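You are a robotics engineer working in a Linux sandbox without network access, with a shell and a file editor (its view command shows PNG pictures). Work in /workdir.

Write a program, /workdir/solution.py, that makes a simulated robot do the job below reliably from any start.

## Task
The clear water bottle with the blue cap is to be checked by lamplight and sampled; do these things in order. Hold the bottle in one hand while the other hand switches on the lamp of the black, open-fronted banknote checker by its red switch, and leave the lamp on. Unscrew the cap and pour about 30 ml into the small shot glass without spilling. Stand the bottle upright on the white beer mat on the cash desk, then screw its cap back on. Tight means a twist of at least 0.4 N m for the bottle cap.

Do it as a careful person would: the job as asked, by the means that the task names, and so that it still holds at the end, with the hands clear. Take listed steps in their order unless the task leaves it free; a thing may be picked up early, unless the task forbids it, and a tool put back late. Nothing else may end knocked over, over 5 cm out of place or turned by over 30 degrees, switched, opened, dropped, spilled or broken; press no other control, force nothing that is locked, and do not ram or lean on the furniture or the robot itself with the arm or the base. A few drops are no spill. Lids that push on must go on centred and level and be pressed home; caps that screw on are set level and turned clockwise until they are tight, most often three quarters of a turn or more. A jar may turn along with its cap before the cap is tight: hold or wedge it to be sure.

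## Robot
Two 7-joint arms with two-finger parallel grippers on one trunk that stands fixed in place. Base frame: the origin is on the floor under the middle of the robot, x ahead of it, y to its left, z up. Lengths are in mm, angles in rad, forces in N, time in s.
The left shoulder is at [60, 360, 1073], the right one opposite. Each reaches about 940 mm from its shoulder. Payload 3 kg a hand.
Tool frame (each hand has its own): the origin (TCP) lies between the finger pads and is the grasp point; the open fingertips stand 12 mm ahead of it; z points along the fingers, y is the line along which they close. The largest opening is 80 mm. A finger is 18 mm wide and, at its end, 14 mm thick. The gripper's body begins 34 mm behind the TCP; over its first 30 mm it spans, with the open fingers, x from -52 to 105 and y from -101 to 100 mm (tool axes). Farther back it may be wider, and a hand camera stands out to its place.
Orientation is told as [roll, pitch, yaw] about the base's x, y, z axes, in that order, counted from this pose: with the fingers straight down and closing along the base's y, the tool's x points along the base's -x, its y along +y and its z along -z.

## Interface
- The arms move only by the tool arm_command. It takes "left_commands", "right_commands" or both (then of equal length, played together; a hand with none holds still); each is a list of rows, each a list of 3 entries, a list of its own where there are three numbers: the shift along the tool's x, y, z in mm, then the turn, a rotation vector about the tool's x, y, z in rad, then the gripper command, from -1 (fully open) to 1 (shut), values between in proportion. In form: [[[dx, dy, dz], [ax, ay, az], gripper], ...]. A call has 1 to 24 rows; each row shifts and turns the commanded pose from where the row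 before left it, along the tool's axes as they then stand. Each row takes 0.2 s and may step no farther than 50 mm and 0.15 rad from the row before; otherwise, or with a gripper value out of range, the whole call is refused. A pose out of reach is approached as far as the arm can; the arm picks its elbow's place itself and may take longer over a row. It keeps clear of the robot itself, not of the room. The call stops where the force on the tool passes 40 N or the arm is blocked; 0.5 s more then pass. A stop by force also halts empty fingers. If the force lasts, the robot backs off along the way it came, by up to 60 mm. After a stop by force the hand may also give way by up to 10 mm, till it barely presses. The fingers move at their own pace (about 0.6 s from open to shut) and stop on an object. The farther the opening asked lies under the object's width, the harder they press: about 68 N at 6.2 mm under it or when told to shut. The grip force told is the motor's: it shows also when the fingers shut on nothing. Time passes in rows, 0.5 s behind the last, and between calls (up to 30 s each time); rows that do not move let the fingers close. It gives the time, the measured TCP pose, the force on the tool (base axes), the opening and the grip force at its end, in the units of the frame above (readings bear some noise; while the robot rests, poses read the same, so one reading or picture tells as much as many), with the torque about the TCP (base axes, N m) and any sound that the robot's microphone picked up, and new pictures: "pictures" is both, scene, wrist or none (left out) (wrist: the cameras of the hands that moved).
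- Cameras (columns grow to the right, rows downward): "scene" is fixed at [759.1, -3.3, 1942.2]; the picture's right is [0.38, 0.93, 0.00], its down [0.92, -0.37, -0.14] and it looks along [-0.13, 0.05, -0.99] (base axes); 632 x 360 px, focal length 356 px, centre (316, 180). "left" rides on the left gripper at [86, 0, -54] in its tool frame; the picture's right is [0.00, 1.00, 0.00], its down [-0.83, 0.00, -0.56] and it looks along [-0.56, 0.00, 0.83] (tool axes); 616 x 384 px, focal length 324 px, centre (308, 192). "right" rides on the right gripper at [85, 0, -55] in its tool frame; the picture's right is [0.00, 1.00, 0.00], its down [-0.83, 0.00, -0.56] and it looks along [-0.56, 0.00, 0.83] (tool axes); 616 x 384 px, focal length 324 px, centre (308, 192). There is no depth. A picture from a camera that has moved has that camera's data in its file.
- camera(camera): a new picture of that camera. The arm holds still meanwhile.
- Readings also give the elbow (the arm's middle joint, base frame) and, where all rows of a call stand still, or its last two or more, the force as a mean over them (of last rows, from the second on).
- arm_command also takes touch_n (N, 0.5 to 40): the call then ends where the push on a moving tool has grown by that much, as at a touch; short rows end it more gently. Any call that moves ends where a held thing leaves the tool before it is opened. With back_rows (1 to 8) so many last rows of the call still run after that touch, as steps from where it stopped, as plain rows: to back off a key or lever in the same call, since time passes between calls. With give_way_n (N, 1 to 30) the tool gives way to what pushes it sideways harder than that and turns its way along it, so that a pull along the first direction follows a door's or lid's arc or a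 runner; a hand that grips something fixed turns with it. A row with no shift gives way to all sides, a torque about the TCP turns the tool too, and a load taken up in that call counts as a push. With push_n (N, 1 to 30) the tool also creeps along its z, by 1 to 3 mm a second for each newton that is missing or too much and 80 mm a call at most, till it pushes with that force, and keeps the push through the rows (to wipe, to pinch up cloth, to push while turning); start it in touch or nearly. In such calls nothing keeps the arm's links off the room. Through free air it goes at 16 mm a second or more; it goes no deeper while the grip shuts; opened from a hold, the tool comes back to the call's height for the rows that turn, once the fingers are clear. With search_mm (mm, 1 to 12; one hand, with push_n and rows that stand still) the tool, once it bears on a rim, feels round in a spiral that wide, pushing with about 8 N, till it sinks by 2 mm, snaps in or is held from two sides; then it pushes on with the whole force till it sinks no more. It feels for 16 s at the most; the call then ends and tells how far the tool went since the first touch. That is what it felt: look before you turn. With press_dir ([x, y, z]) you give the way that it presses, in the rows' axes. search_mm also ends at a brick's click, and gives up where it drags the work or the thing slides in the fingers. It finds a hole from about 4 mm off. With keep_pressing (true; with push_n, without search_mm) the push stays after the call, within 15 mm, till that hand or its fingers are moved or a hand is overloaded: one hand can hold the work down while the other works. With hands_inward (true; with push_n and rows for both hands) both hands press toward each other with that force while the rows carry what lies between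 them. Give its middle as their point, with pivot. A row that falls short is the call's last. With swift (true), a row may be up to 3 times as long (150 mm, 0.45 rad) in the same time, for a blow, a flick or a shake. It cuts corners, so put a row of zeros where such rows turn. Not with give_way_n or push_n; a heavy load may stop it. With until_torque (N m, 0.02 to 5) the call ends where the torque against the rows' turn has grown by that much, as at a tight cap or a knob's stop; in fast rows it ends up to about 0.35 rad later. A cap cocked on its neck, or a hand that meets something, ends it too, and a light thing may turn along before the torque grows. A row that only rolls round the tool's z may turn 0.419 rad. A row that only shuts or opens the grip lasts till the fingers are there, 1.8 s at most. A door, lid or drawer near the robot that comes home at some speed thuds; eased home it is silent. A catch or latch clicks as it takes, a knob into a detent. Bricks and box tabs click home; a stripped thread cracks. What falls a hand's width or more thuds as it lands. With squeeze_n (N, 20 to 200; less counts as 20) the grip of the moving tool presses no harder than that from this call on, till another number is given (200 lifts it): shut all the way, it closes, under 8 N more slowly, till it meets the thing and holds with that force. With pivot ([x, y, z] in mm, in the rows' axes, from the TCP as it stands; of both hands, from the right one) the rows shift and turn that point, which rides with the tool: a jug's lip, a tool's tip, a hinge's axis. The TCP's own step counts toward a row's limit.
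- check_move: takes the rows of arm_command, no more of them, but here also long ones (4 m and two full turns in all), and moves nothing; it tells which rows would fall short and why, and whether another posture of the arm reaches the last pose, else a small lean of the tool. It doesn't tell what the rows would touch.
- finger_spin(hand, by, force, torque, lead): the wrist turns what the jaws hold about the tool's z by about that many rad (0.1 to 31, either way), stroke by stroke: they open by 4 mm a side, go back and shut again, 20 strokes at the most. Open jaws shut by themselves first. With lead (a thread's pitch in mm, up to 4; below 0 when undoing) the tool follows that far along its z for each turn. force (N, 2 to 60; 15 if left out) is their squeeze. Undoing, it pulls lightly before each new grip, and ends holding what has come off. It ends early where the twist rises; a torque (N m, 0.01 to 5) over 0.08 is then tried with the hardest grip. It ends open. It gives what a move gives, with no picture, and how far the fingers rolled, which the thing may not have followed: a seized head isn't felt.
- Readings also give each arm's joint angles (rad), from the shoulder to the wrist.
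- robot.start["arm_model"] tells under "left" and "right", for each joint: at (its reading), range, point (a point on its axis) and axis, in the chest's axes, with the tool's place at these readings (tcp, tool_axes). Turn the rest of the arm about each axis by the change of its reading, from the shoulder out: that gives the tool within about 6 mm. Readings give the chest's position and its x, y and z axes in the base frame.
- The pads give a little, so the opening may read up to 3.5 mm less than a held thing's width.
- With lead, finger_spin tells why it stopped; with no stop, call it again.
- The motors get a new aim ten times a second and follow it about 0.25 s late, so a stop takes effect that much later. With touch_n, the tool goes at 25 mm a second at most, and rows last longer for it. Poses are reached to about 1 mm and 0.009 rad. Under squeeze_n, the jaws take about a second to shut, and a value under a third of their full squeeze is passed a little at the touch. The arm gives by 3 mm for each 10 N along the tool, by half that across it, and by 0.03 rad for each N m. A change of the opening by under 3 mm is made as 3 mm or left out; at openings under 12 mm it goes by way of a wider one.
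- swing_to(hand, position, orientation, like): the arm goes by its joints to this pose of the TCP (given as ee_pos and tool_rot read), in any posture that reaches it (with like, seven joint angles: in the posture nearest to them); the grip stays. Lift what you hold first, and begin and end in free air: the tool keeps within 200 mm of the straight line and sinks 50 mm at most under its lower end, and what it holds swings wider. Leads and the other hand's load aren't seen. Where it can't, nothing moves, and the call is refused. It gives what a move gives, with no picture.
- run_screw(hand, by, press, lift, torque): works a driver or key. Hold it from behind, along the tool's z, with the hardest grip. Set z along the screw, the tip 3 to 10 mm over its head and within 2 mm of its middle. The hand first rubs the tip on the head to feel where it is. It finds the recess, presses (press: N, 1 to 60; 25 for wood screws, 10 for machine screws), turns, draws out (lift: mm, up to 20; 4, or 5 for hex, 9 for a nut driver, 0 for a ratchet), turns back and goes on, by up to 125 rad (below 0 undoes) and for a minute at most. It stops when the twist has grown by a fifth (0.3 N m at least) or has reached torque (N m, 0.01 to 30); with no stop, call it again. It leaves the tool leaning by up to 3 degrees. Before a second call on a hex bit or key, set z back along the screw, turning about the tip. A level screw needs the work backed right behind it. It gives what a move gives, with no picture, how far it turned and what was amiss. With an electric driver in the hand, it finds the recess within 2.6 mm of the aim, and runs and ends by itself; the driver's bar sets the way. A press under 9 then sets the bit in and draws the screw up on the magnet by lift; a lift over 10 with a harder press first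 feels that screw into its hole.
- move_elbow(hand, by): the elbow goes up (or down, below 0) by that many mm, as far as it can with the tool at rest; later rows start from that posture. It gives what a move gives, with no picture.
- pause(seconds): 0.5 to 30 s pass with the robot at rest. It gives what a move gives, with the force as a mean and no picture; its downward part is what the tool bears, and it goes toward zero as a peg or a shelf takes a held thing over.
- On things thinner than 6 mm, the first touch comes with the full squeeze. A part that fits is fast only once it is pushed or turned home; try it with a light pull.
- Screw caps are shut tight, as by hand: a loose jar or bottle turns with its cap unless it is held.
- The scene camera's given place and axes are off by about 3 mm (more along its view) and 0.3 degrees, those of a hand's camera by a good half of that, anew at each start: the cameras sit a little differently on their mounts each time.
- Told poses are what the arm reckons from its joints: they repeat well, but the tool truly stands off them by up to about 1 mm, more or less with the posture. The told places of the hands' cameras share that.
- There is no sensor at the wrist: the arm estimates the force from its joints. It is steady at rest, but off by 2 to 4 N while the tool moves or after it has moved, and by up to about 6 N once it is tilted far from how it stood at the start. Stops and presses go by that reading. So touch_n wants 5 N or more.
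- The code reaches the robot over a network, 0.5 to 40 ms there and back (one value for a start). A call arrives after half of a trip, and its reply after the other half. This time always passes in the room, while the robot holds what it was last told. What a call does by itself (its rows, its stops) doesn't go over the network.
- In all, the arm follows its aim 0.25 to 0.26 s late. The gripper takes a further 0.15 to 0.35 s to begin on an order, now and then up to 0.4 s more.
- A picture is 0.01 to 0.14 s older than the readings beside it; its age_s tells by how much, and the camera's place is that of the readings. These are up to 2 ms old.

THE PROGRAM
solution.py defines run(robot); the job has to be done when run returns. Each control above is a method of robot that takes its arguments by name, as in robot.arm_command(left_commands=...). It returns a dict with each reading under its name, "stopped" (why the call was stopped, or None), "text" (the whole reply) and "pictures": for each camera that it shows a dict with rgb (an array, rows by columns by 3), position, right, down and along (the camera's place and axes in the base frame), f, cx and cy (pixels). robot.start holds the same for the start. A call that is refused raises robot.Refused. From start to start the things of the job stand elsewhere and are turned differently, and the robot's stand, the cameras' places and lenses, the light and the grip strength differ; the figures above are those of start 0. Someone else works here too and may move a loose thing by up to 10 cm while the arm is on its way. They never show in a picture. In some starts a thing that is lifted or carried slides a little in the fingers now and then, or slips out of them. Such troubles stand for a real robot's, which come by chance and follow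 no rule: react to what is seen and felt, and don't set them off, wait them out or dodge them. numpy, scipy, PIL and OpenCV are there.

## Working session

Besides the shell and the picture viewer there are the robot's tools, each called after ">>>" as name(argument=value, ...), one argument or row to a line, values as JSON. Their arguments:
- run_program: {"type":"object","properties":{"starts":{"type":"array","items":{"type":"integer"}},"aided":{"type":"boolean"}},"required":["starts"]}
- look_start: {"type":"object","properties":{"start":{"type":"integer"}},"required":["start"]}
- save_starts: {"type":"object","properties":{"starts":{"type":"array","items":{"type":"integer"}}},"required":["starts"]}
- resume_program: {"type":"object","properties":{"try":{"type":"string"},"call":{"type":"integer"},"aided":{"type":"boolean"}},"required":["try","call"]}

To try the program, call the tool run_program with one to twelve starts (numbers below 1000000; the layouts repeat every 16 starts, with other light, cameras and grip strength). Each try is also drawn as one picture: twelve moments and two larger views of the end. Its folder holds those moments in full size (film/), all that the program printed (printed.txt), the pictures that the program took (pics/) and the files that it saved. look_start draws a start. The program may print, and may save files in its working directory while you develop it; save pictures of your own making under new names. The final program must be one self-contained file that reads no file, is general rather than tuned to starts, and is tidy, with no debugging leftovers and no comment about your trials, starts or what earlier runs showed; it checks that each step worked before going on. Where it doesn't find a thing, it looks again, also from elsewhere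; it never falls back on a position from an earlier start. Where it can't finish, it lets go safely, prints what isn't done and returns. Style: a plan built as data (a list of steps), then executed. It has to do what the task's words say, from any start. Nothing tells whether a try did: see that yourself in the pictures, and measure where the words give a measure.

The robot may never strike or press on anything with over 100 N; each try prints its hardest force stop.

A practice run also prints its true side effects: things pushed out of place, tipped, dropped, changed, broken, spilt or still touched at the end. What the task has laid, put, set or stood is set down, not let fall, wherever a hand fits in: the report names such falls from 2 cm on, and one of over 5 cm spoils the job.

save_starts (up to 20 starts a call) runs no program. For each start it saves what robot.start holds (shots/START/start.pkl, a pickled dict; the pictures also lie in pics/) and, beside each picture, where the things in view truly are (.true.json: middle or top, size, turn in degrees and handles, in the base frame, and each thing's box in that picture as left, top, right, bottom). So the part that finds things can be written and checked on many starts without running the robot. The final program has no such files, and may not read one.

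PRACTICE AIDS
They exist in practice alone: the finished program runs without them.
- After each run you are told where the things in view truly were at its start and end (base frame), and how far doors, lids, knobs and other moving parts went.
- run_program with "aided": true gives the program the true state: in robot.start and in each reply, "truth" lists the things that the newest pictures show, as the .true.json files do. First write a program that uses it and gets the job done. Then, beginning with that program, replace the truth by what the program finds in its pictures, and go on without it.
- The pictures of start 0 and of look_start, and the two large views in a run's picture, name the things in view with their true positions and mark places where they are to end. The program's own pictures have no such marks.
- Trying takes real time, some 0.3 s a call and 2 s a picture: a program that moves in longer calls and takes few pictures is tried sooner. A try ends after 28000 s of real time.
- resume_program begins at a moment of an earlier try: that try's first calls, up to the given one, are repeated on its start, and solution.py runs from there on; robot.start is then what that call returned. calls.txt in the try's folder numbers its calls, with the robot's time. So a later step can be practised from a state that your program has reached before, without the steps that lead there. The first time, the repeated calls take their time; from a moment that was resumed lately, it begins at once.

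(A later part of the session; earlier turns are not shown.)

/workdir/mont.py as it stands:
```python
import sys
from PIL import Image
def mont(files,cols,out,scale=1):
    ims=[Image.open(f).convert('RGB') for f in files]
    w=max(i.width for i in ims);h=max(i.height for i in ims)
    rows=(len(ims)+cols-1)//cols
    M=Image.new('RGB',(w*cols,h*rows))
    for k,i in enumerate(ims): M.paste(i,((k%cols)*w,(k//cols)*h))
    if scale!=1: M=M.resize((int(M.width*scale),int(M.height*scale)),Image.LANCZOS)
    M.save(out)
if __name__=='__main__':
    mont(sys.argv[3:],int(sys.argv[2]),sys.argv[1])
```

View /workdir/v/m1.png

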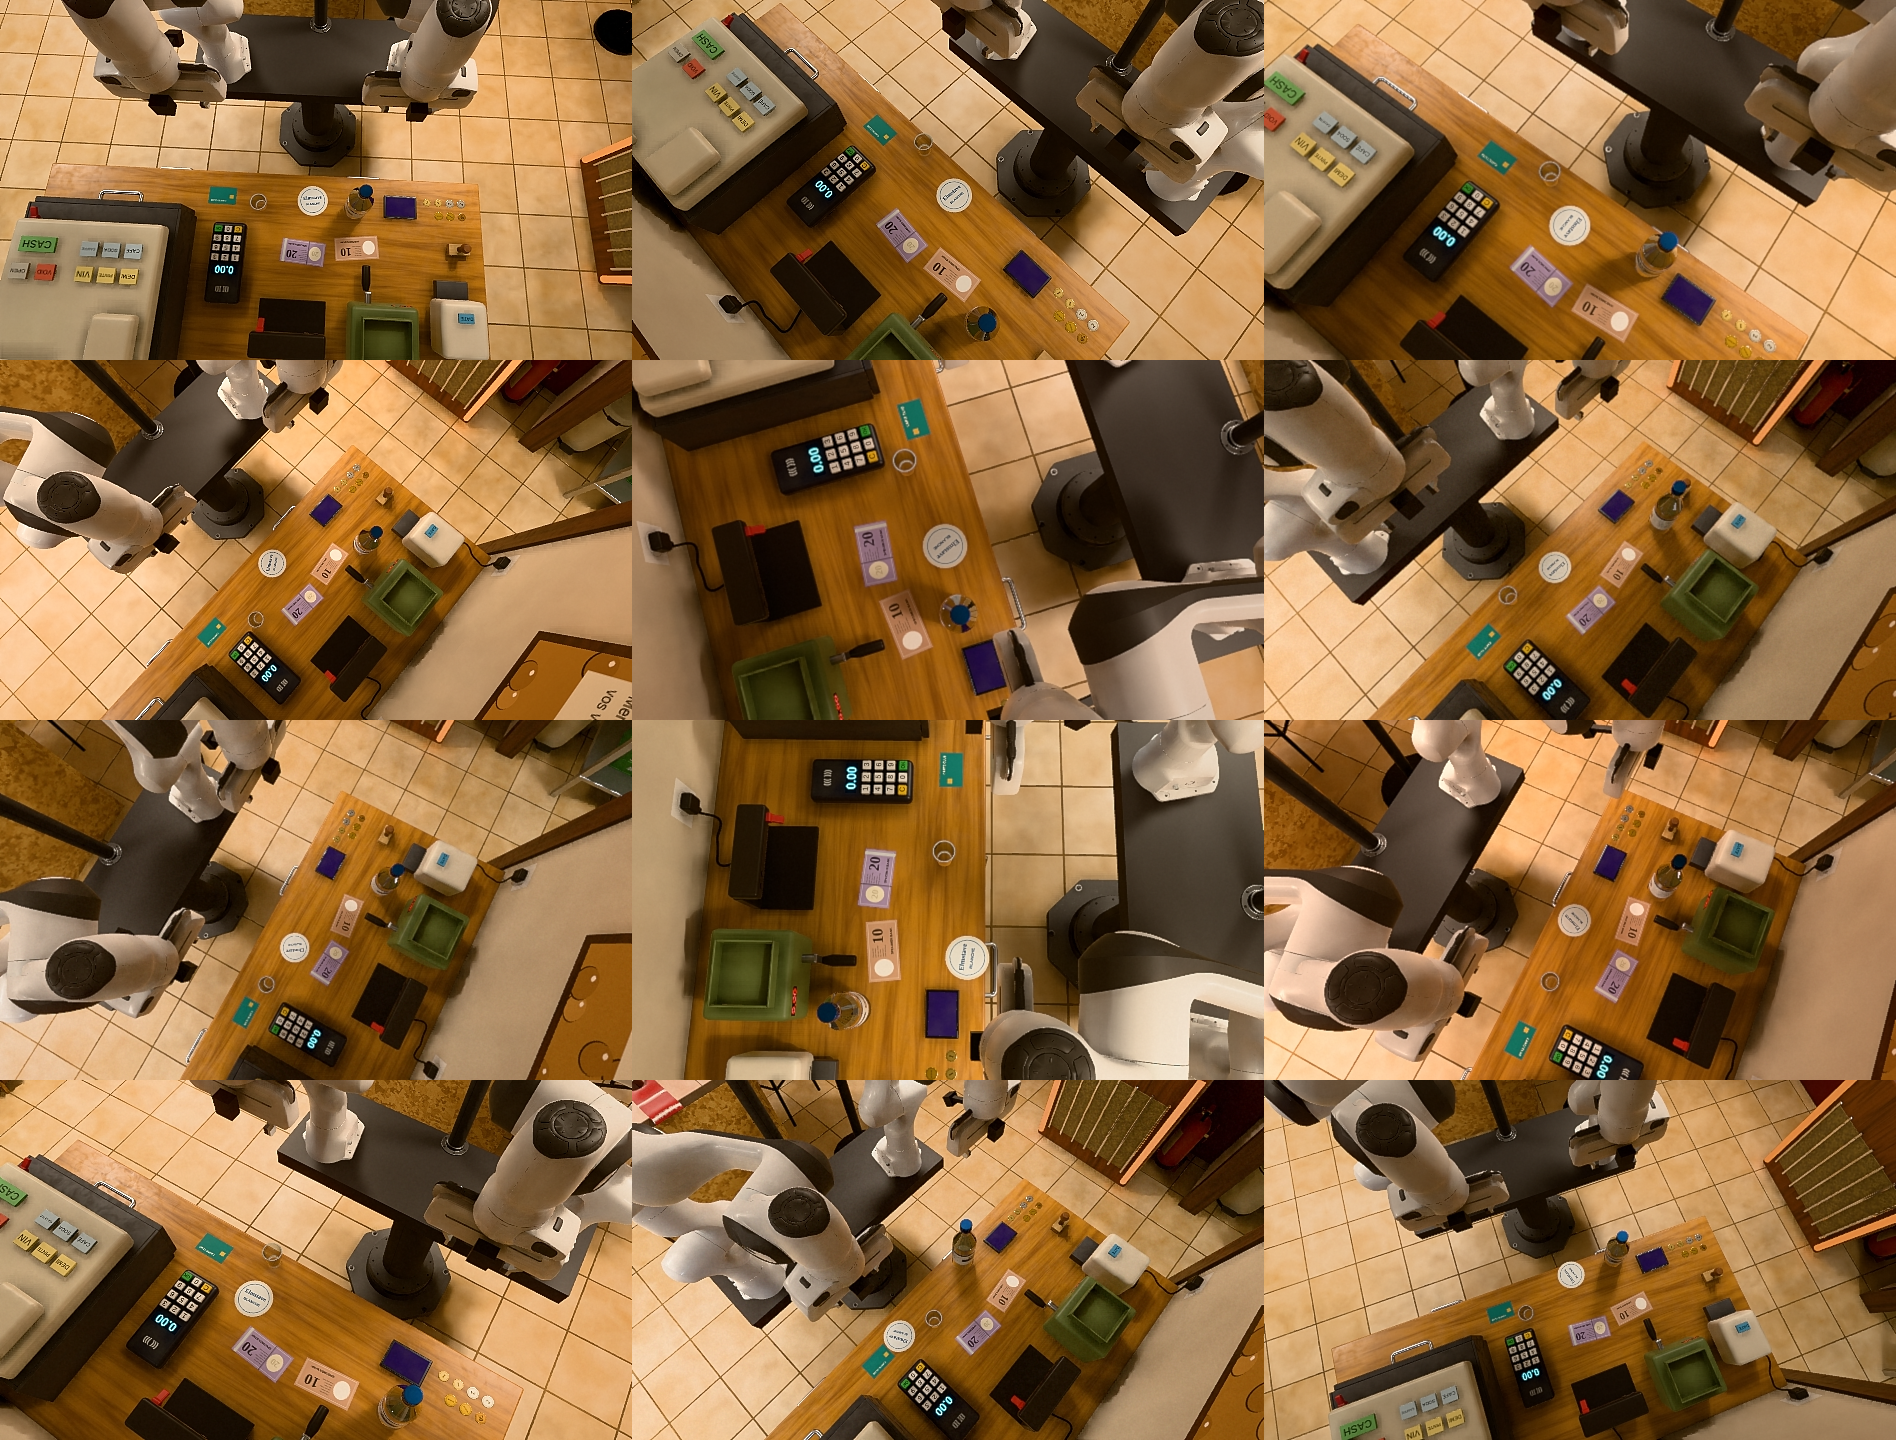

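```bash
cd /workdir; cat > kin.py <<'E'
import pickle, numpy as np
from scipy.spatial.transform import Rotation as Rot
R0=np.diag([-1.,1,-1])
def rpy2R(r): return Rot.from_euler('xyz',r).as_matrix()@R0
def R2rpy(R): return Rot.from_matrix(R@R0.T).as_euler('xyz')
def rv(v): return Rot.from_rotvec(v).as_matrix()
def rod(a,t):
    K=np.array([[0,-a[2],a[1]],[a[2],0,-a[0]],[-a[1],a[0],0]])
    return np.eye(3)+np.sin(t)*K+(1-np.cos(t))*K@K
class Arm:
    def __init__(s,st,side):
        m=st['arm_model'][side]
        s.at=np.array(m['at']); s.ax=np.array(m['axis']); s.ax/=np.linalg.norm(s.ax,axis=1)[:,None]
        s.pt=np.array(m['point'])+st['chest position']; s.rng=np.array(m['range'])
        s.tcp=np.array(m['tcp'])+st['chest position']; s.R=Rot.from_matrix(np.array(m['tool_axes']).T).as_matrix()
    def fk(s,q):
        R=np.eye(3);t=np.zeros(3);A=[];P=[]
        for i in range(7):
            A.append(R@s.ax[i]);P.append(R@s.pt[i]+t)
            Ri=rod(s.ax[i],q[i]-s.at[i]); t=t+R@(s.pt[i]-Ri@s.pt[i]); R=R@Ri
        return R@s.tcp+t,R@s.R,np.array(A),np.array(P)
    def ik(s,p,R,q0,it=80,w=0.1):
        q=np.array(q0,float);mid=s.rng.mean(1);half=(s.rng[:,1]-s.rng[:,0])/2
        for k in range(it):
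            pp,RR,A,P=s.fk(q)
            e=np.r_[(p-pp)/300,Rot.from_matrix(R@RR.T).as_rotvec()]
            J=np.r_[np.cross(A,pp-P).T/300,A.T]
            Ji=J.T@np.linalg.inv(J@J.T+1e-3*np.eye(6))
            g=-((q-mid)/half)**7*w*(k<it-10)
            dq=Ji@e+(np.eye(7)-Ji@J)@g
            n=np.abs(dq).max()
            if n>0.3:dq*=0.3/n
            q=np.clip(q+dq,s.rng[:,0],s.rng[:,1])
            if n<1e-4:break
        pp,RR,A,P=s.fk(q)
        return q,np.linalg.norm(p-pp)+300*np.linalg.norm(Rot.from_matrix(R@RR.T).as_rotvec())
    def margin(s,q): return np.minimum(q-s.rng[:,0],s.rng[:,1]-q).min()
def side(az,up=1,dip=0):
    z=np.array([np.cos(az)*np.cos(dip),np.sin(az)*np.cos(dip),-np.sin(dip)])
    x=up*np.array([np.cos(az)*np.sin(dip),np.sin(az)*np.sin(dip),np.cos(dip)])
    return np.c_[x,np.cross(z,x),z]
st=pickle.load(open('/workdir/shots/0/start.pkl','rb'))
L=Arm(st,'left');Rr=Arm(st,'right')
np.set_printoptions(precision=2,suppress=True,linewidth=160)
E
cat > t1.py <<'E'
from kin import *
rng=np.random.default_rng(0)
for b in [(564,209),(609,97),(801,337),(793,172),(603,-178),(670,-204)]:
  for az in (0,-30,-60,-90):
    for up in (1,):
        sols=[]
        for k in range(25):
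            q0=rng.uniform(L.rng[:,0],L.rng[:,1])*0.8
            q0[0]=rng.uniform(-1,1);q0[1]=rng.uniform(0,1);q0[2]=rng.uniform(-1,1);q0[3]=rng.uniform(1.2,2.5)
            q,e=L.ik(np.array([*b,1015.]),side(np.radians(az),up),q0,w=0.3)
            if e<1:
                P=L.fk(q)[3]
                if P[3][2]>1100: sols.append((L.margin(q),q,P[3],P[4]))
        sols.sort(key=lambda s:-s[0])
        print(b,az,up,len(sols),*(('%.2f'%sols[0][0],sols[0][1],sols[0][2].round(),sols[0][3].round()) if sols else ()))
E
python3 t1.py
```

```text
(564, 209) 0 1 8 0.26 [ 2.09  0.67 -1.6   2.61 -2.6   0.78  0.33] [  35.  149. 1321.] [ 357.  180. 1098.]
(564, 209) -30 1 14 0.11 [ 0.94 -0.09 -0.75  2.69  2.75  1.06  0.13] [ 123.  369. 1393.] [ 379.  303. 1102.]
(564, 209) -60 1 12 0.53 [-1.48  0.81  1.53  2.5   1.73  0.63  0.27] [ 164.  583. 1288.] [ 440.  377. 1100.]
(564, 209) -90 1 15 0.80 [ 0.03  0.29 -0.17  2.24  1.5   1.68  0.61] [ 228.  368. 1353.] [ 514.  416. 1087.]
(609, 97) 0 1 16 0.45 [ 1.35  0.22 -0.76  2.38 -2.42  1.   -0.26] [ 144.  247. 1367.] [ 402.  120. 1100.]
(609, 97) -30 1 0
(609, 97) -60 1 11 0.71 [-0.71  0.35  0.98  2.33  2.15  0.97  0.31] [ 220.  406. 1354.] [ 482.  263. 1099.]
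(609, 97) -90 1 14 0.95 [-0.27  0.42  0.42  2.09  1.56  1.37  0.66] [ 259.  381. 1331.] [ 555.  304. 1084.]
(801, 337) 0 1 0
(801, 337) -30 1 9 0.64 [-0.78  0.66  0.81  1.85  2.22  0.7   0.25] [ 272.  485. 1288.] [ 611.  422. 1100.]
(801, 337) -60 1 16 1.08 [-0.21  0.65  0.    1.66  1.78  1.34  0.8 ] [ 311.  414. 1275.] [ 643.  485. 1076.]
(801, 337) -90 1 17 0.71 [-0.31  1.02  0.08  1.05  1.38  1.78  1.06] [ 359.  450. 1168.] [ 724.  544. 1058.]
(793, 172) 0 1 11 0.22 [ 1.17  0.81 -1.    1.8  -2.64  0.59  0.26] [ 226.  148. 1258.] [ 586.  149. 1100.]
(793, 172) -30 1 10 0.27 [-0.72  0.89  1.08  1.78  2.6   0.54 -0.31] [ 311.  483. 1242.] [ 627.  299. 1099.]
(793, 172) -60 1 11 1.05 [-0.37  0.67  0.54  1.72  1.8   0.94  0.65] [ 311.  412. 1275.] [ 644.  325. 1085.]
(793, 172) -90 1 14 0.85 [-0.04  0.88  0.02  1.29  1.54  1.59  0.98] [ 356.  370. 1211.] [ 720.  379. 1064.]
(603, -178) 0 1 15 0.98 [ 1.25  0.65 -0.36  1.7  -1.89  1.   -0.67] [ 167.  130. 1278.] [ 396. -123. 1084.]
(603, -178) -30 1 10 0.22 [ 1.49  0.67 -0.76  1.79 -2.64  0.66  0.05] [ 135.  122. 1283.] [ 421.  -79. 1103.]
(603, -178) -60 1 17 0.26 [-0.14  0.87  1.04  1.75  2.6   0.55 -0.28] [ 336.  328. 1245.] [ 520.   13. 1100.]
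(603, -178) -90 1 17 1.04 [0.2  0.68 0.5  1.69 1.81 0.94 0.66] [ 303.  271. 1272.] [ 549.   29. 1085.]
(670, -204) 0 1 15 0.92 [ 1.    0.8  -0.15  1.4  -1.94  0.98 -0.79] [ 224.  128. 1234.] [ 463. -141. 1077.]
(670, -204) -30 1 6 0.21 [ 1.24  0.81 -0.6   1.47 -2.65  0.55  0.01] [ 193.  114. 1242.] [ 490. -101. 1103.]
(670, -204) -60 1 10 0.45 [-0.02  1.06  1.04  1.4   2.41  0.37 -0.19] [ 358.  294. 1190.] [ 581.  -16. 1101.]
(670, -204) -90 1 16 0.90 [0.58 0.83 0.01 1.36 1.93 1.1  0.87] [ 301.  202. 1226.] [ 603.    3. 1072.]
```

```bash
cd /workdir; cat > lib.py <<'E'
import numpy as np, pickle
from scipy.spatial.transform import Rotation as Rot
np.set_printoptions(precision=2,suppress=True,linewidth=160)
R0=np.diag([-1.,1,-1])
def rv(v): return Rot.from_rotvec(np.array(v,float)).as_matrix()
def logR(R): return Rot.from_matrix(R).as_rotvec()
def rpy2R(r): return Rot.from_euler('xyz',r).as_matrix()@R0
def R2rpy(R): return Rot.from_matrix(R@R0.T).as_euler('xyz')
def side(az,up=1,dip=0):
    az=np.radians(az);dip=np.radians(dip)
    z=np.array([np.cos(az)*np.cos(dip),np.sin(az)*np.cos(dip),-np.sin(dip)])
    x=up*np.array([np.cos(az)*np.sin(dip),np.sin(az)*np.sin(dip),np.cos(dip)])
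    return np.c_[x,np.cross(z,x),z]
def down(az=0): return side(az,-1,90)
def campose(target,az,elev,dist):
    R=side(az,-1,elev+34.2)
    a=R@np.array([-.5625,0,.8267])
    return np.array(target,float)-dist*a-R@np.array([86,0,-54.]),R
class B:
    def __init__(s,robot):
        s.r=robot; s.last=robot.start; s.g={'left':-1,'right':-1}; s.n=0
    def pose(s,h): return np.array(s.last[h+'_ee_pos']),rpy2R(s.last[h+'_tool_rot'])
    def show(s,h,tag=''):
        l=s.last
        print(tag,'t',l['clock'],h,l[h+'_ee_pos'],l[h+'_tool_rot'],'F',l[h+'_ft_force'],'T',l[h+'_ft_torque'],'w',l[h+'_width'],l[h+'_grasp_force'],'q',l[h+'_joint angles'],l['stopped'] or '')
    def cmd(s,h,rows,**k):
        s.last=s.r.arm_command(**{h+'_commands':rows},**k); return s.last
    def go(s,h,p,R=None,g=None,step=45,turn=.14,**k):
        if g is not None: s.g[h]=g
        while True:
            p0,Ra=s.pose(h); Rb=Ra if R is None else R
            w=logR(Ra.T@Rb); d=np.array(p,float)-p0
            n=max(1,int(np.ceil(max(np.linalg.norm(d)/step,np.linalg.norm(w)/turn))))
            rows=[[list(map(float,(Ra@rv(w*i/n)).T@d/n)),list(map(float,w/n)),s.g[h]] for i in range(min(n,24))]
            s.cmd(h,rows,**k)
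            if n<=24 or s.last['stopped']: return s.last
    def grip(s,h,g,**k):
        s.g[h]=g; return s.cmd(h,[[[0,0,0],[0,0,0],g]],**k)
    def pic(s,c,name=None):
        r=s.r.camera(camera=c); p=r['pictures'][c]
        if name: pickle.dump((p,r.get('truth'),{k:v for k,v in s.last.items() if k!='pictures'}),open(name+'.pkl','wb'))
        return p
E
cat > e1.py <<'E'
def run(robot):
    b=B(robot)
    T={t['name']:t for t in robot.start['truth']} if isinstance(robot.start['truth'],list) else robot.start['truth']
    print(T)
    bt=np.array(T['water bottle']['centre']); gl=np.array(T['shot glass']['centre']); sw=np.array(T['note checker power switch']['centre'])
    p,R=campose(bt,-10,5,330); print(p)
    b.go('left',p+[0,0,150],R); b.show('left')
    b.go('left',p,R); b.show('left'); print(b.last['text'])
    r=robot.camera(camera='left'); print(r.keys()); print(r['text']); print(r.get('truth'))
    b.pic('left','l1')
    p,R=campose(bt,20,10,330); print(p)
    b.go('left',p,R); b.show('left'); b.pic('left','l2')
    p,R=campose(sw,0,40,200); print(p)
    b.go('right',p,R); b.show('right'); b.pic('right','r1')
    p,R=campose(sw,30,20,200); print(p)
    b.go('right',p,R); b.show('right'); b.pic('right','r2')
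    p,R=campose(gl,45,25,250); print(p)
    b.go('right',p+[0,0,100],R); b.show('right');b.go('right',p,R); b.show('right'); b.pic('right','r3')
E
cat lib.py e1.py > solution.py
```

```text
(no output)
```

>>> run_program(
  starts=[2],
  aided=true,
)

```text
start 2: the program ran to its end; ended at 13 s after 13 calls; force stops 0; side effects: none; picture: runs/002_start2/film.png
truly, at the start (base frame, mm): water bottle middle [787.0, 295.0, 1019.0], turned 116.0 degrees; note checker power switch middle [959.0, -100.0, 1021.0], turned to -25.0 degrees (shut -25.0, open 25.0); shot glass middle [636.0, -69.0, 930.0], turned 87.0 degrees; beer mat middle [610.0, 66.0, 901.0], turned 77.0 degrees; bottle cap middle [787.0, 295.0, 1132.0], turned 116.0 degrees; card terminal clear key middle [717.0, -201.0, 939.0], slid to -0.0 (shut 0.0, open 3.0); card terminal 0 key middle [717.0, -230.0, 939.0], slid to -0.0 (shut 0.0, open 3.0); card terminal OK key middle [717.0, -259.0, 939.0], slid to -0.0 (shut 0.0, open 3.0); card terminal 7 key middle [744.0, -201.0, 939.0], slid to -0.0 (shut 0.0, open 3.0); card terminal 8 key middle [744.0, -230.0, 939.0], slid to -0.0 (shut 0.0, open 3.0); payment card middle [610.0, -270.0, 900.0], turned -90.0 degrees; card terminal 9 key middle [744.0, -259.0, 939.0], slid to -0.0 (shut 0.0, open 3.0); card terminal 4 key middle [771.0, -201.0, 939.0], slid to -0.0 (shut 0.0, open 3.0); card terminal 5 key middle [771.0, -230.0, 939.0], slid to -0.0 (shut 0.0, open 3.0); ink pad middle [620.0, 280.0, 906.0], turned -90.0 degrees; till coffee key middle [800.0, -420.0, 1085.0], slid to -0.0 (shut 0.0, open 3.0)
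truly, at the end (base frame, mm): water bottle middle [787.0, 295.0, 1019.0], turned 116.0 degrees; note checker power switch middle [959.0, -100.0, 1021.0], turned to -25.0 degrees (shut -25.0, open 25.0); shot glass middle [636.0, -69.0, 930.0], turned 87.0 degrees; beer mat middle [610.0, 66.0, 901.0], turned 77.0 degrees; payment card middle [610.0, -270.0, 900.0], turned -90.0 degrees; card terminal clear key middle [717.0, -201.0, 939.0], slid to -0.0 (shut 0.0, open 3.0); card terminal 0 key middle [717.0, -230.0, 939.0], slid to -0.0 (shut 0.0, open 3.0); ink pad middle [620.0, 280.0, 906.0], turned -90.0 degrees; card terminal OK key middle [717.0, -259.0, 939.0], slid to -0.0 (shut 0.0, open 3.0); card terminal 7 key middle [744.0, -201.0, 939.0], slid to -0.0 (shut 0.0, open 3.0); bottle cap middle [787.0, 295.0, 1132.0], turned 116.0 degrees; card terminal 8 key middle [744.0, -230.0, 939.0], slid to -0.0 (shut 0.0, open 3.0); card terminal 9 key middle [744.0, -259.0, 939.0], slid to -0.0 (shut 0.0, open 3.0); card terminal 4 key middle [771.0, -201.0, 939.0], slid to -0.0 (shut 0.0, open 3.0); one-unit coin middle [600.0, 365.0, 901.0], turned -107.0 degrees; card terminal 5 key middle [771.0, -230.0, 939.0], slid to -0.0 (shut 0.0, open 3.0)
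truly, parts that move: note checker power switch turns from -25 (shut) to 25 (open) degrees: -25 at the start, -25 to -25 on the way, -25 at the end; card terminal clear key slides from 0 (shut) to 3 (open) mm: -0 at the start, -0 to -0 on the way, -0 at the end; card terminal 0 key slides from 0 (shut) to 3 (open) mm: -0 at the start, -0 to -0 on the way, -0 at the end; card terminal OK key slides from 0 (shut) to 3 (open) mm: -0 at the start, -0 to -0 on the way, -0 at the end; card terminal 7 key slides from 0 (shut) to 3 (open) mm: -0 at the start, -0 to -0 on the way, -0 at the end; card terminal 8 key slides from 0 (shut) to 3 (open) mm: -0 at the start, -0 to -0 on the way, -0 at the end; card terminal 9 key slides from 0 (shut) to 3 (open) mm: -0 at the start, -0 to -0 on the way, -0 at the end; card terminal 4 key slides from 0 (shut) to 3 (open) mm: -0 at the start, -0 to -0 on the way, -0 at the end
tilt': 0, 'foot_top_z': [900.0, 902.0]}, {'name': 'brass token', 'centre': [640.0, 400.0, 901.0], 'size': [26.0, 25.0, 3.0], 'yaw': -88.0, 'tilt': 0, 'foot_top_z': [900.0, 903.0]}, {'name': 'two-unit coin', 'centre': [600.0, 435.0, 901.0], 'size': [26.0, 25.0, 2.0], 'yaw': 15.0, 'tilt': 0, 'foot_top_z': [900.0, 902.0]}, {'name': 'brass token', 'centre': [640.0, 435.0, 901.0], 'size': [26.0, 25.0, 3.0], 'yaw': 59.0, 'tilt': 0, 'foot_top_z': [900.0, 903.0]}, {'name': 'two-unit coin', 'centre': [600.0, 470.0, 901.0], 'size': [26.0, 25.0, 2.0], 'yaw': 170.0, 'tilt': 0, 'foot_top_z': [900.0, 902.0]}, {'name': 'half-unit coin', 'centre': [640.0, 470.0, 901.0], 'size': [24.0, 23.0, 2.0], 'yaw': 31.0, 'tilt': 0, 'foot_top_z': [900.0, 902.0]}, {'name': 'bottle cap', 'centre': [787.0, 295.0, 1132.0], 'size': [33.0, 33.0, 18.0], 'yaw': 116.0, 'tilt': 0, 'foot_top_z': [1123.0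, 1141.0]}, {'name': 'rubber stamp', 'centre': [740.0, 450.0, 939.0], 'size': [62.0, 32.0, 78.0], 'yaw': 90.0, 'tilt': 0, 'foot_top_z': [900.0, 978.0]}, {'name': 'banknote without a foil stripe', 'centre': [750.0, 150.0, 900.0], 'corners': [[709.0, 211.0, 900.0], [723.0, 82.0, 900.0], [791.0, 89.0, 900.0], [777.0, 218.0, 900.0]], 'top_z': 901.0, 'own_corners': [[709.0, 211.0, 900.0], [723.0, 82.0, 900.0], [791.0, 89.0, 900.0], [777.0, 218.0, 900.0]], 'lies_open': 1.0}, {'name': 'coin counter crank', 'centre': [847.0, 175.0, 945.0], 'handles': [[829.0, 175.0, 935.0]], 'moves': 'turns', 'axis': [1.0, 0.0, 0.0], 'pivot': [899.0, 175.0, 975.0], 'now': -0.0, 'shut_open': [0.0, 360.0]}]
[ 574.33  217.59 1100.13]
 t 5.2 left [574.6, 217.1, 1099.7] [0.002, -0.796, 0.351] F [-2.0, -2.7, 0.5] T [0.6, -0.23, -0.06] w 80.1 0.1 q [-0.894, -0.707, 1.244, 2.527, 0.408, 0.274, 0.469] 
[ 903.19 -100.   1120.92]
 t 7.3 right [811.0, -113.3, 1162.6] [0.0, -0.204, 0.002] F [2.3, -0.8, -1.7] T [0.09, 0.22, 0.01] w 80.1 0.0 q [0.318, 0.949, 0.068, 0.419, -0.126, 1.581, 0.337] 
[ 883.98 -143.31 1095.8 ]
 t 9.2 right [884.0, -144.2, 1096.0] [-0.003, -0.625, 0.525] F [1.0, 0.4, -1.3] T [-0.03, 0.05, -0.07] w 80.1 0.1 q [0.098, 0.737, 0.215, 1.154, 0.056, 0.663, -0.346] 
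[ 547.54 -157.46 1033.17]
 t 12.1 right [548.1, -156.5, 1133.0] [0.0, -0.541, 0.784] F [2.2, 1.3, 1.1] T [-0.23, 0.24, 0.0] w 80.1 0.0 q [-0.019, -0.328, 0.367, 2.395, 0.585, 0.627, -0.831] 
 t 13.2 right [547.0, -157.1, 1033.2] [0.002, -0.539, 0.785] F [-0.1, 0.3, 0.7] T [-0.12, 0.04, 0.03] w 80.1 0.0 q [0.054, -0.166, 0.36, 2.506, 0.737, 0.365, -0.998]
```

```bash
cd /workdir; ls runs/002_start2 runs/002_start2/pics; cat runs/002_start2/calls.txt | cut -c1-200; grep -v "^{\|^\[{" runs/002_start2/printed.txt | cut -c1-250 | head -70; python3 -c "
from mont import mont
import glob
mont(sorted(glob.glob('runs/002_start2/pics/*.png'))[-5:],2,'v/a.png',1.3)"
```

```text
runs/002_start2:
calls.txt
film
film.png
l1.pkl
l2.pkl
pics
printed.txt
r1.pkl
r2.pkl
r3.pkl
solution.py

runs/002_start2/pics:
000_left.json
000_left.png
000_right.json
000_right.png
000_scene.json
000_scene.png
003_left.json
003_left.png
004_left.json
004_left.png
007_left.json
007_left.png
009_right.json
009_right.png
011_right.json
011_right.png
015_right.json
015_right.png
1 1.9 s arm_command
2 3.2 s arm_command
3 3.3 s camera
4 3.3 s camera
5 5.2 s arm_command
6 5.2 s camera
7 7.3 s arm_command
8 7.3 s camera
9 9.2 s arm_command
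10 9.2 s camera
11 12.1 s arm_command
12 13.2 s arm_command
13 13.2 s camera
[ 558.    335.38 1080.09]
 t 1.9 left [558.4, 335.5, 1230.8] [-0.003, -0.892, -0.169] F [-3.8, -3.0, 1.3] T [0.74, -0.35, 0.21] w 80.1 0.1 q [0.199, -0.569, -0.141, 2.578, 0.098, 0.244, -0.209] 
 t 3.2 left [556.6, 335.6, 1079.3] [0.003, -0.886, -0.178] F [-0.7, -2.5, -0.8] T [0.55, -0.32, -0.05] w 80.1 0.1 q [0.532, -0.346, -0.466, 2.794, 0.148, -0.227, -0.318] 
clock: 3.2
left_ee_pos: [556.6, 335.6, 1079.3]
left_tool_rot: [0.003, -0.886, -0.178]
left_ft_force: [-0.7, -2.5, -0.8]
left_ft_torque: [0.55, -0.32, -0.05]
left_width: 80.1
left_grasp_force: 0.1
left_joint angles: [0.532, -0.346, -0.466, 2.794, 0.148, -0.227, -0.318]
left_elbow: [45.8, 411.0, 1394.9]
right_ee_pos: [557.8, -151.5, 1278.6]
right_tool_rot: [0.0, -0.002, 0.0]
right_ft_force: [-0.3, -1.4, -0.1]
right_ft_torque: [0.14, -0.04, -0.01]
right_width: 80.1
right_grasp_force: 0.1
right_joint angles: [0.302, -0.038, 0.093, 1.58, 0.003, 1.599, 0.394]
right_elbow: [124.9, -331.9, 1392.1]
left joints allow a turn about the tool's z of: [4.712, -3.665]
chest position: [-0.1, -0.2, 1072.9]
chest axes: [[1.0, 0.0, 0.0002], [0.0, 1.0, 0.0], [-0.0002, 0.0, 1.0]]
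dict_keys(['stopped', 'text', 'taken', 'truth', 'pictures'])
taken
[ 574.33  217.59 1100.13]
 t 5.2 left [574.6, 217.1, 1099.7] [0.002, -0.796, 0.351] F [-2.0, -2.7, 0.5] T [0.6, -0.23, -0.06] w 80.1 0.1 q [-0.894, -0.707, 1.244, 2.527, 0.408, 0.274, 0.469] 
[ 903.19 -100.   1120.92]
 t 7.3 right [811.0, -113.3, 1162.6] [0.0, -0.204, 0.002] F [2.3, -0.8, -1.7] T [0.09, 0.22, 0.01] w 80.1 0.0 q [0.318, 0.949, 0.068, 0.419, -0.126, 1.581, 0.337] 
[ 883.98 -143.31 1095.8 ]
 t 9.2 right [884.0, -144.2, 1096.0] [-0.003, -0.625, 0.525] F [1.0, 0.4, -1.3] T [-0.03, 0.05, -0.07] w 80.1 0.1 q [0.098, 0.737, 0.215, 1.154, 0.056, 0.663, -0.346] 
[ 547.54 -157.46 1033.17]
 t 12.1 right [548.1, -156.5, 1133.0] [0.0, -0.541, 0.784] F [2.2, 1.3, 1.1] T [-0.23, 0.24, 0.0] w 80.1 0.0 q [-0.019, -0.328, 0.367, 2.395, 0.585, 0.627, -0.831] 
 t 13.2 right [547.0, -157.1, 1033.2] [0.002, -0.539, 0.785] F [-0.1, 0.3, 0.7] T [-0.12, 0.04, 0.03] w 80.1 0.0 q [0.054, -0.166, 0.36, 2.506, 0.737, 0.365, -0.998] 
```

View /workdir/v/a.png

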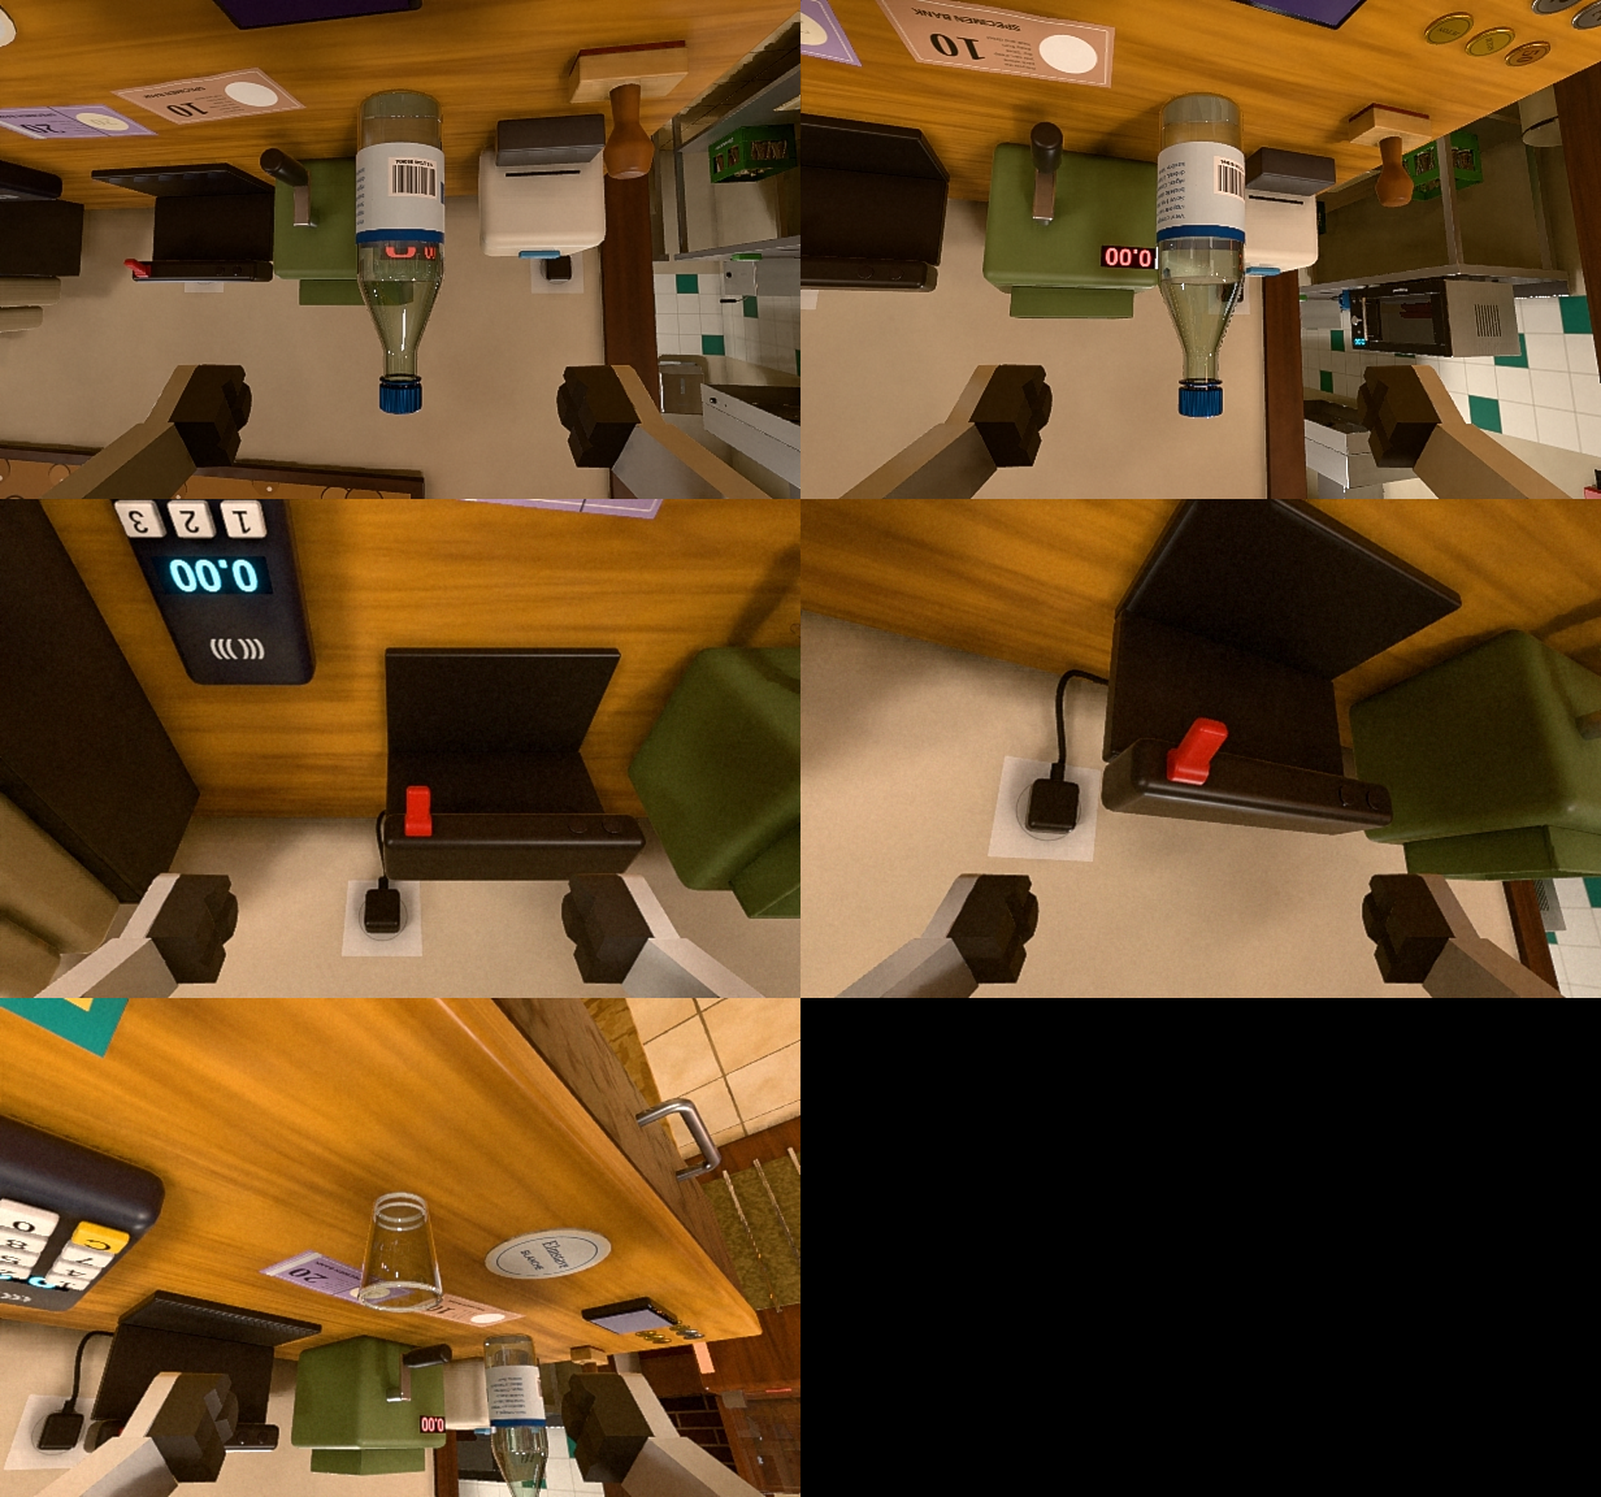

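```bash
cd /workdir; cat > vis.py <<'E'
import numpy as np, cv2, pickle, json
from PIL import Image
def proj(p,X):
    d=np.asarray(X,float)-p['position']; z=d@np.asarray(p['along'])
    return np.stack([p['cx']+p['f']*(d@np.asarray(p['right']))/z,p['cy']+p['f']*(d@np.asarray(p['down']))/z],-1)
def ray(p,u,v):
    d=np.asarray(p['along'])+np.asarray(p['right'])*(u-p['cx'])/p['f']+np.asarray(p['down'])*(v-p['cy'])/p['f']; return d/np.linalg.norm(d)
def load(f):
    p=json.load(open(f.replace('.png','.json'))); p={k:np.array(v) for k,v in p.items()}; p['rgb']=np.array(Image.open(f).convert('RGB')); return p
def plane(p,o,ex,ey,xr,yr,s):
    xs=np.arange(xr[0],xr[1],1/s); ys=np.arange(yr[1],yr[0],-1/s)
    X=np.asarray(o,float)+xs[None,:,None]*ex+ys[:,None,None]*ey
    uv=(proj(p,X)-0.5).astype(np.float32)
    return cv2.remap(p['rgb'],uv[...,0],uv[...,1],cv2.INTER_CUBIC)
def upright(p,o,xr,yr,s,grid=10):
    d=np.asarray(o,float)-p['position']; d[2]=0; d/=np.linalg.norm(d)
    im=plane(p,o,np.array([d[1],-d[0],0]),np.array([0,0,1.]),xr,yr,s).copy()
    if grid:
        for z in range(int(np.ceil(yr[0]/grid))*grid,int(yr[1]),grid):
            y=int((yr[1]-z)*s); cv2.line(im,(0,y),(12,y),(0,255,255),1); cv2.putText(im,str(z),(14,y+4),0,.35,(0,255,255))
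        for x in range(int(np.ceil(xr[0]/grid))*grid,int(xr[1]),grid):
            u=int((x-xr[0])*s); cv2.line(im,(u,0),(u,10 if x else 20),(0,255,255),1)
    return im
def save(f,*ims):
    h=max(i.shape[0] for i in ims)
    Image.fromarray(np.hstack([np.pad(i,((0,h-i.shape[0]),(0,0),(0,0))) for i in ims])).save(f)
E
python3 -c "
from vis import *
d='runs/002_start2/'
ims=[upright(pickle.load(open(d+n+'.pkl','rb'))[0],[787,295,900],(-55,55),(-15,255),4) for n in ('l1','l2')]
ims.append(upright(pickle.load(open(d+'r3.pkl','rb'))[0],[636,-69,900],(-35,35),(-15,80),8))
save('v/a.png',*ims)
"; grep "^{'" runs/002_start2/printed.txt | head -1 | cut -c1-900; python3 - <<'E'
import pickle
for n in ('l1','l2','r1','r2','r3'):
    p,t,l=pickle.load(open(f'/workdir/runs/002_start2/{n}.pkl','rb'))
    for x in t:
        if 'key' not in x['name'] and 'coin' not in x['name'] and 'token' not in x['name'] and n=='l2': print(x)
E
```

```text
{'water bottle': {'name': 'water bottle', 'centre': [787.0, 295.0, 1019.0], 'size': [70.0, 70.0, 238.0], 'yaw': 116.0, 'tilt': 0, 'foot_top_z': [900.0, 1138.0]}, 'note checker power switch': {'name': 'note checker power switch', 'centre': [959.0, -100.0, 1021.0], 'handles': [[951.0, -100.0, 1017.0]], 'moves': 'turns', 'axis': [0.0, 1.0, 0.0], 'pivot': [973.0, -100.0, 1027.0], 'now': -25.0, 'shut_open': [-25.0, 25.0]}, 'shot glass': {'name': 'shot glass', 'centre': [636.0, -69.0, 930.0], 'size': [48.0, 46.0, 60.0], 'yaw': 87.0, 'tilt': 0, 'foot_top_z': [900.0, 960.0]}, 'beer mat': {'name': 'beer mat', 'centre': [610.0, 66.0, 901.0], 'size': [94.0, 89.0, 2.0], 'yaw': 77.0, 'tilt': 0, 'foot_top_z': [900.0, 902.0]}, 'bottle cap': {'name': 'bottle cap', 'centre': [787.0, 295.0, 1132.0], 'size': [33.0, 33.0, 18.0], 'yaw': 116.0, 'tilt': 0, 'foot_top_z':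 [1123.0, 1141.0]}, 'card terminal clear 
{'name': 'water bottle', 'centre': [787.0, 295.0, 1019.0], 'size': [70.0, 70.0, 238.0], 'yaw': 116.0, 'tilt': 0, 'foot_top_z': [900.0, 1138.0]}
{'name': 'note checker power switch', 'centre': [959.0, -100.0, 1021.0], 'handles': [[951.0, -100.0, 1017.0]], 'moves': 'turns', 'axis': [0.0, 1.0, 0.0], 'pivot': [973.0, -100.0, 1027.0], 'now': -25.0, 'shut_open': [-25.0, 25.0]}
{'name': 'shot glass', 'centre': [636.0, -69.0, 930.0], 'size': [48.0, 46.0, 60.0], 'yaw': 87.0, 'tilt': 0, 'foot_top_z': [900.0, 960.0]}
{'name': 'beer mat', 'centre': [610.0, 66.0, 901.0], 'size': [94.0, 89.0, 2.0], 'yaw': 77.0, 'tilt': 0, 'foot_top_z': [900.0, 902.0]}
{'name': 'ink pad', 'centre': [620.0, 280.0, 906.0], 'size': [100.0, 70.0, 13.0], 'yaw': -90.0, 'tilt': 0, 'foot_top_z': [900.0, 913.0]}
{'name': 'bottle cap', 'centre': [787.0, 295.0, 1132.0], 'size': [33.0, 33.0, 18.0], 'yaw': 116.0, 'tilt': 0, 'foot_top_z': [1123.0, 1141.0]}
{'name': 'banknote without a foil stripe', 'centre': [750.0, 150.0, 900.0], 'corners': [[709.0, 211.0, 900.0], [723.0, 82.0, 900.0], [791.0, 89.0, 900.0], [777.0, 218.0, 900.0]], 'top_z': 901.0, 'own_corners': [[709.0, 211.0, 900.0], [723.0, 82.0, 900.0], [791.0, 89.0, 900.0], [777.0, 218.0, 900.0]], 'lies_open': 1.0}
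{'name': 'rubber stamp', 'centre': [740.0, 450.0, 939.0], 'size': [62.0, 32.0, 78.0], 'yaw': 90.0, 'tilt': 0, 'foot_top_z': [900.0, 978.0]}
```

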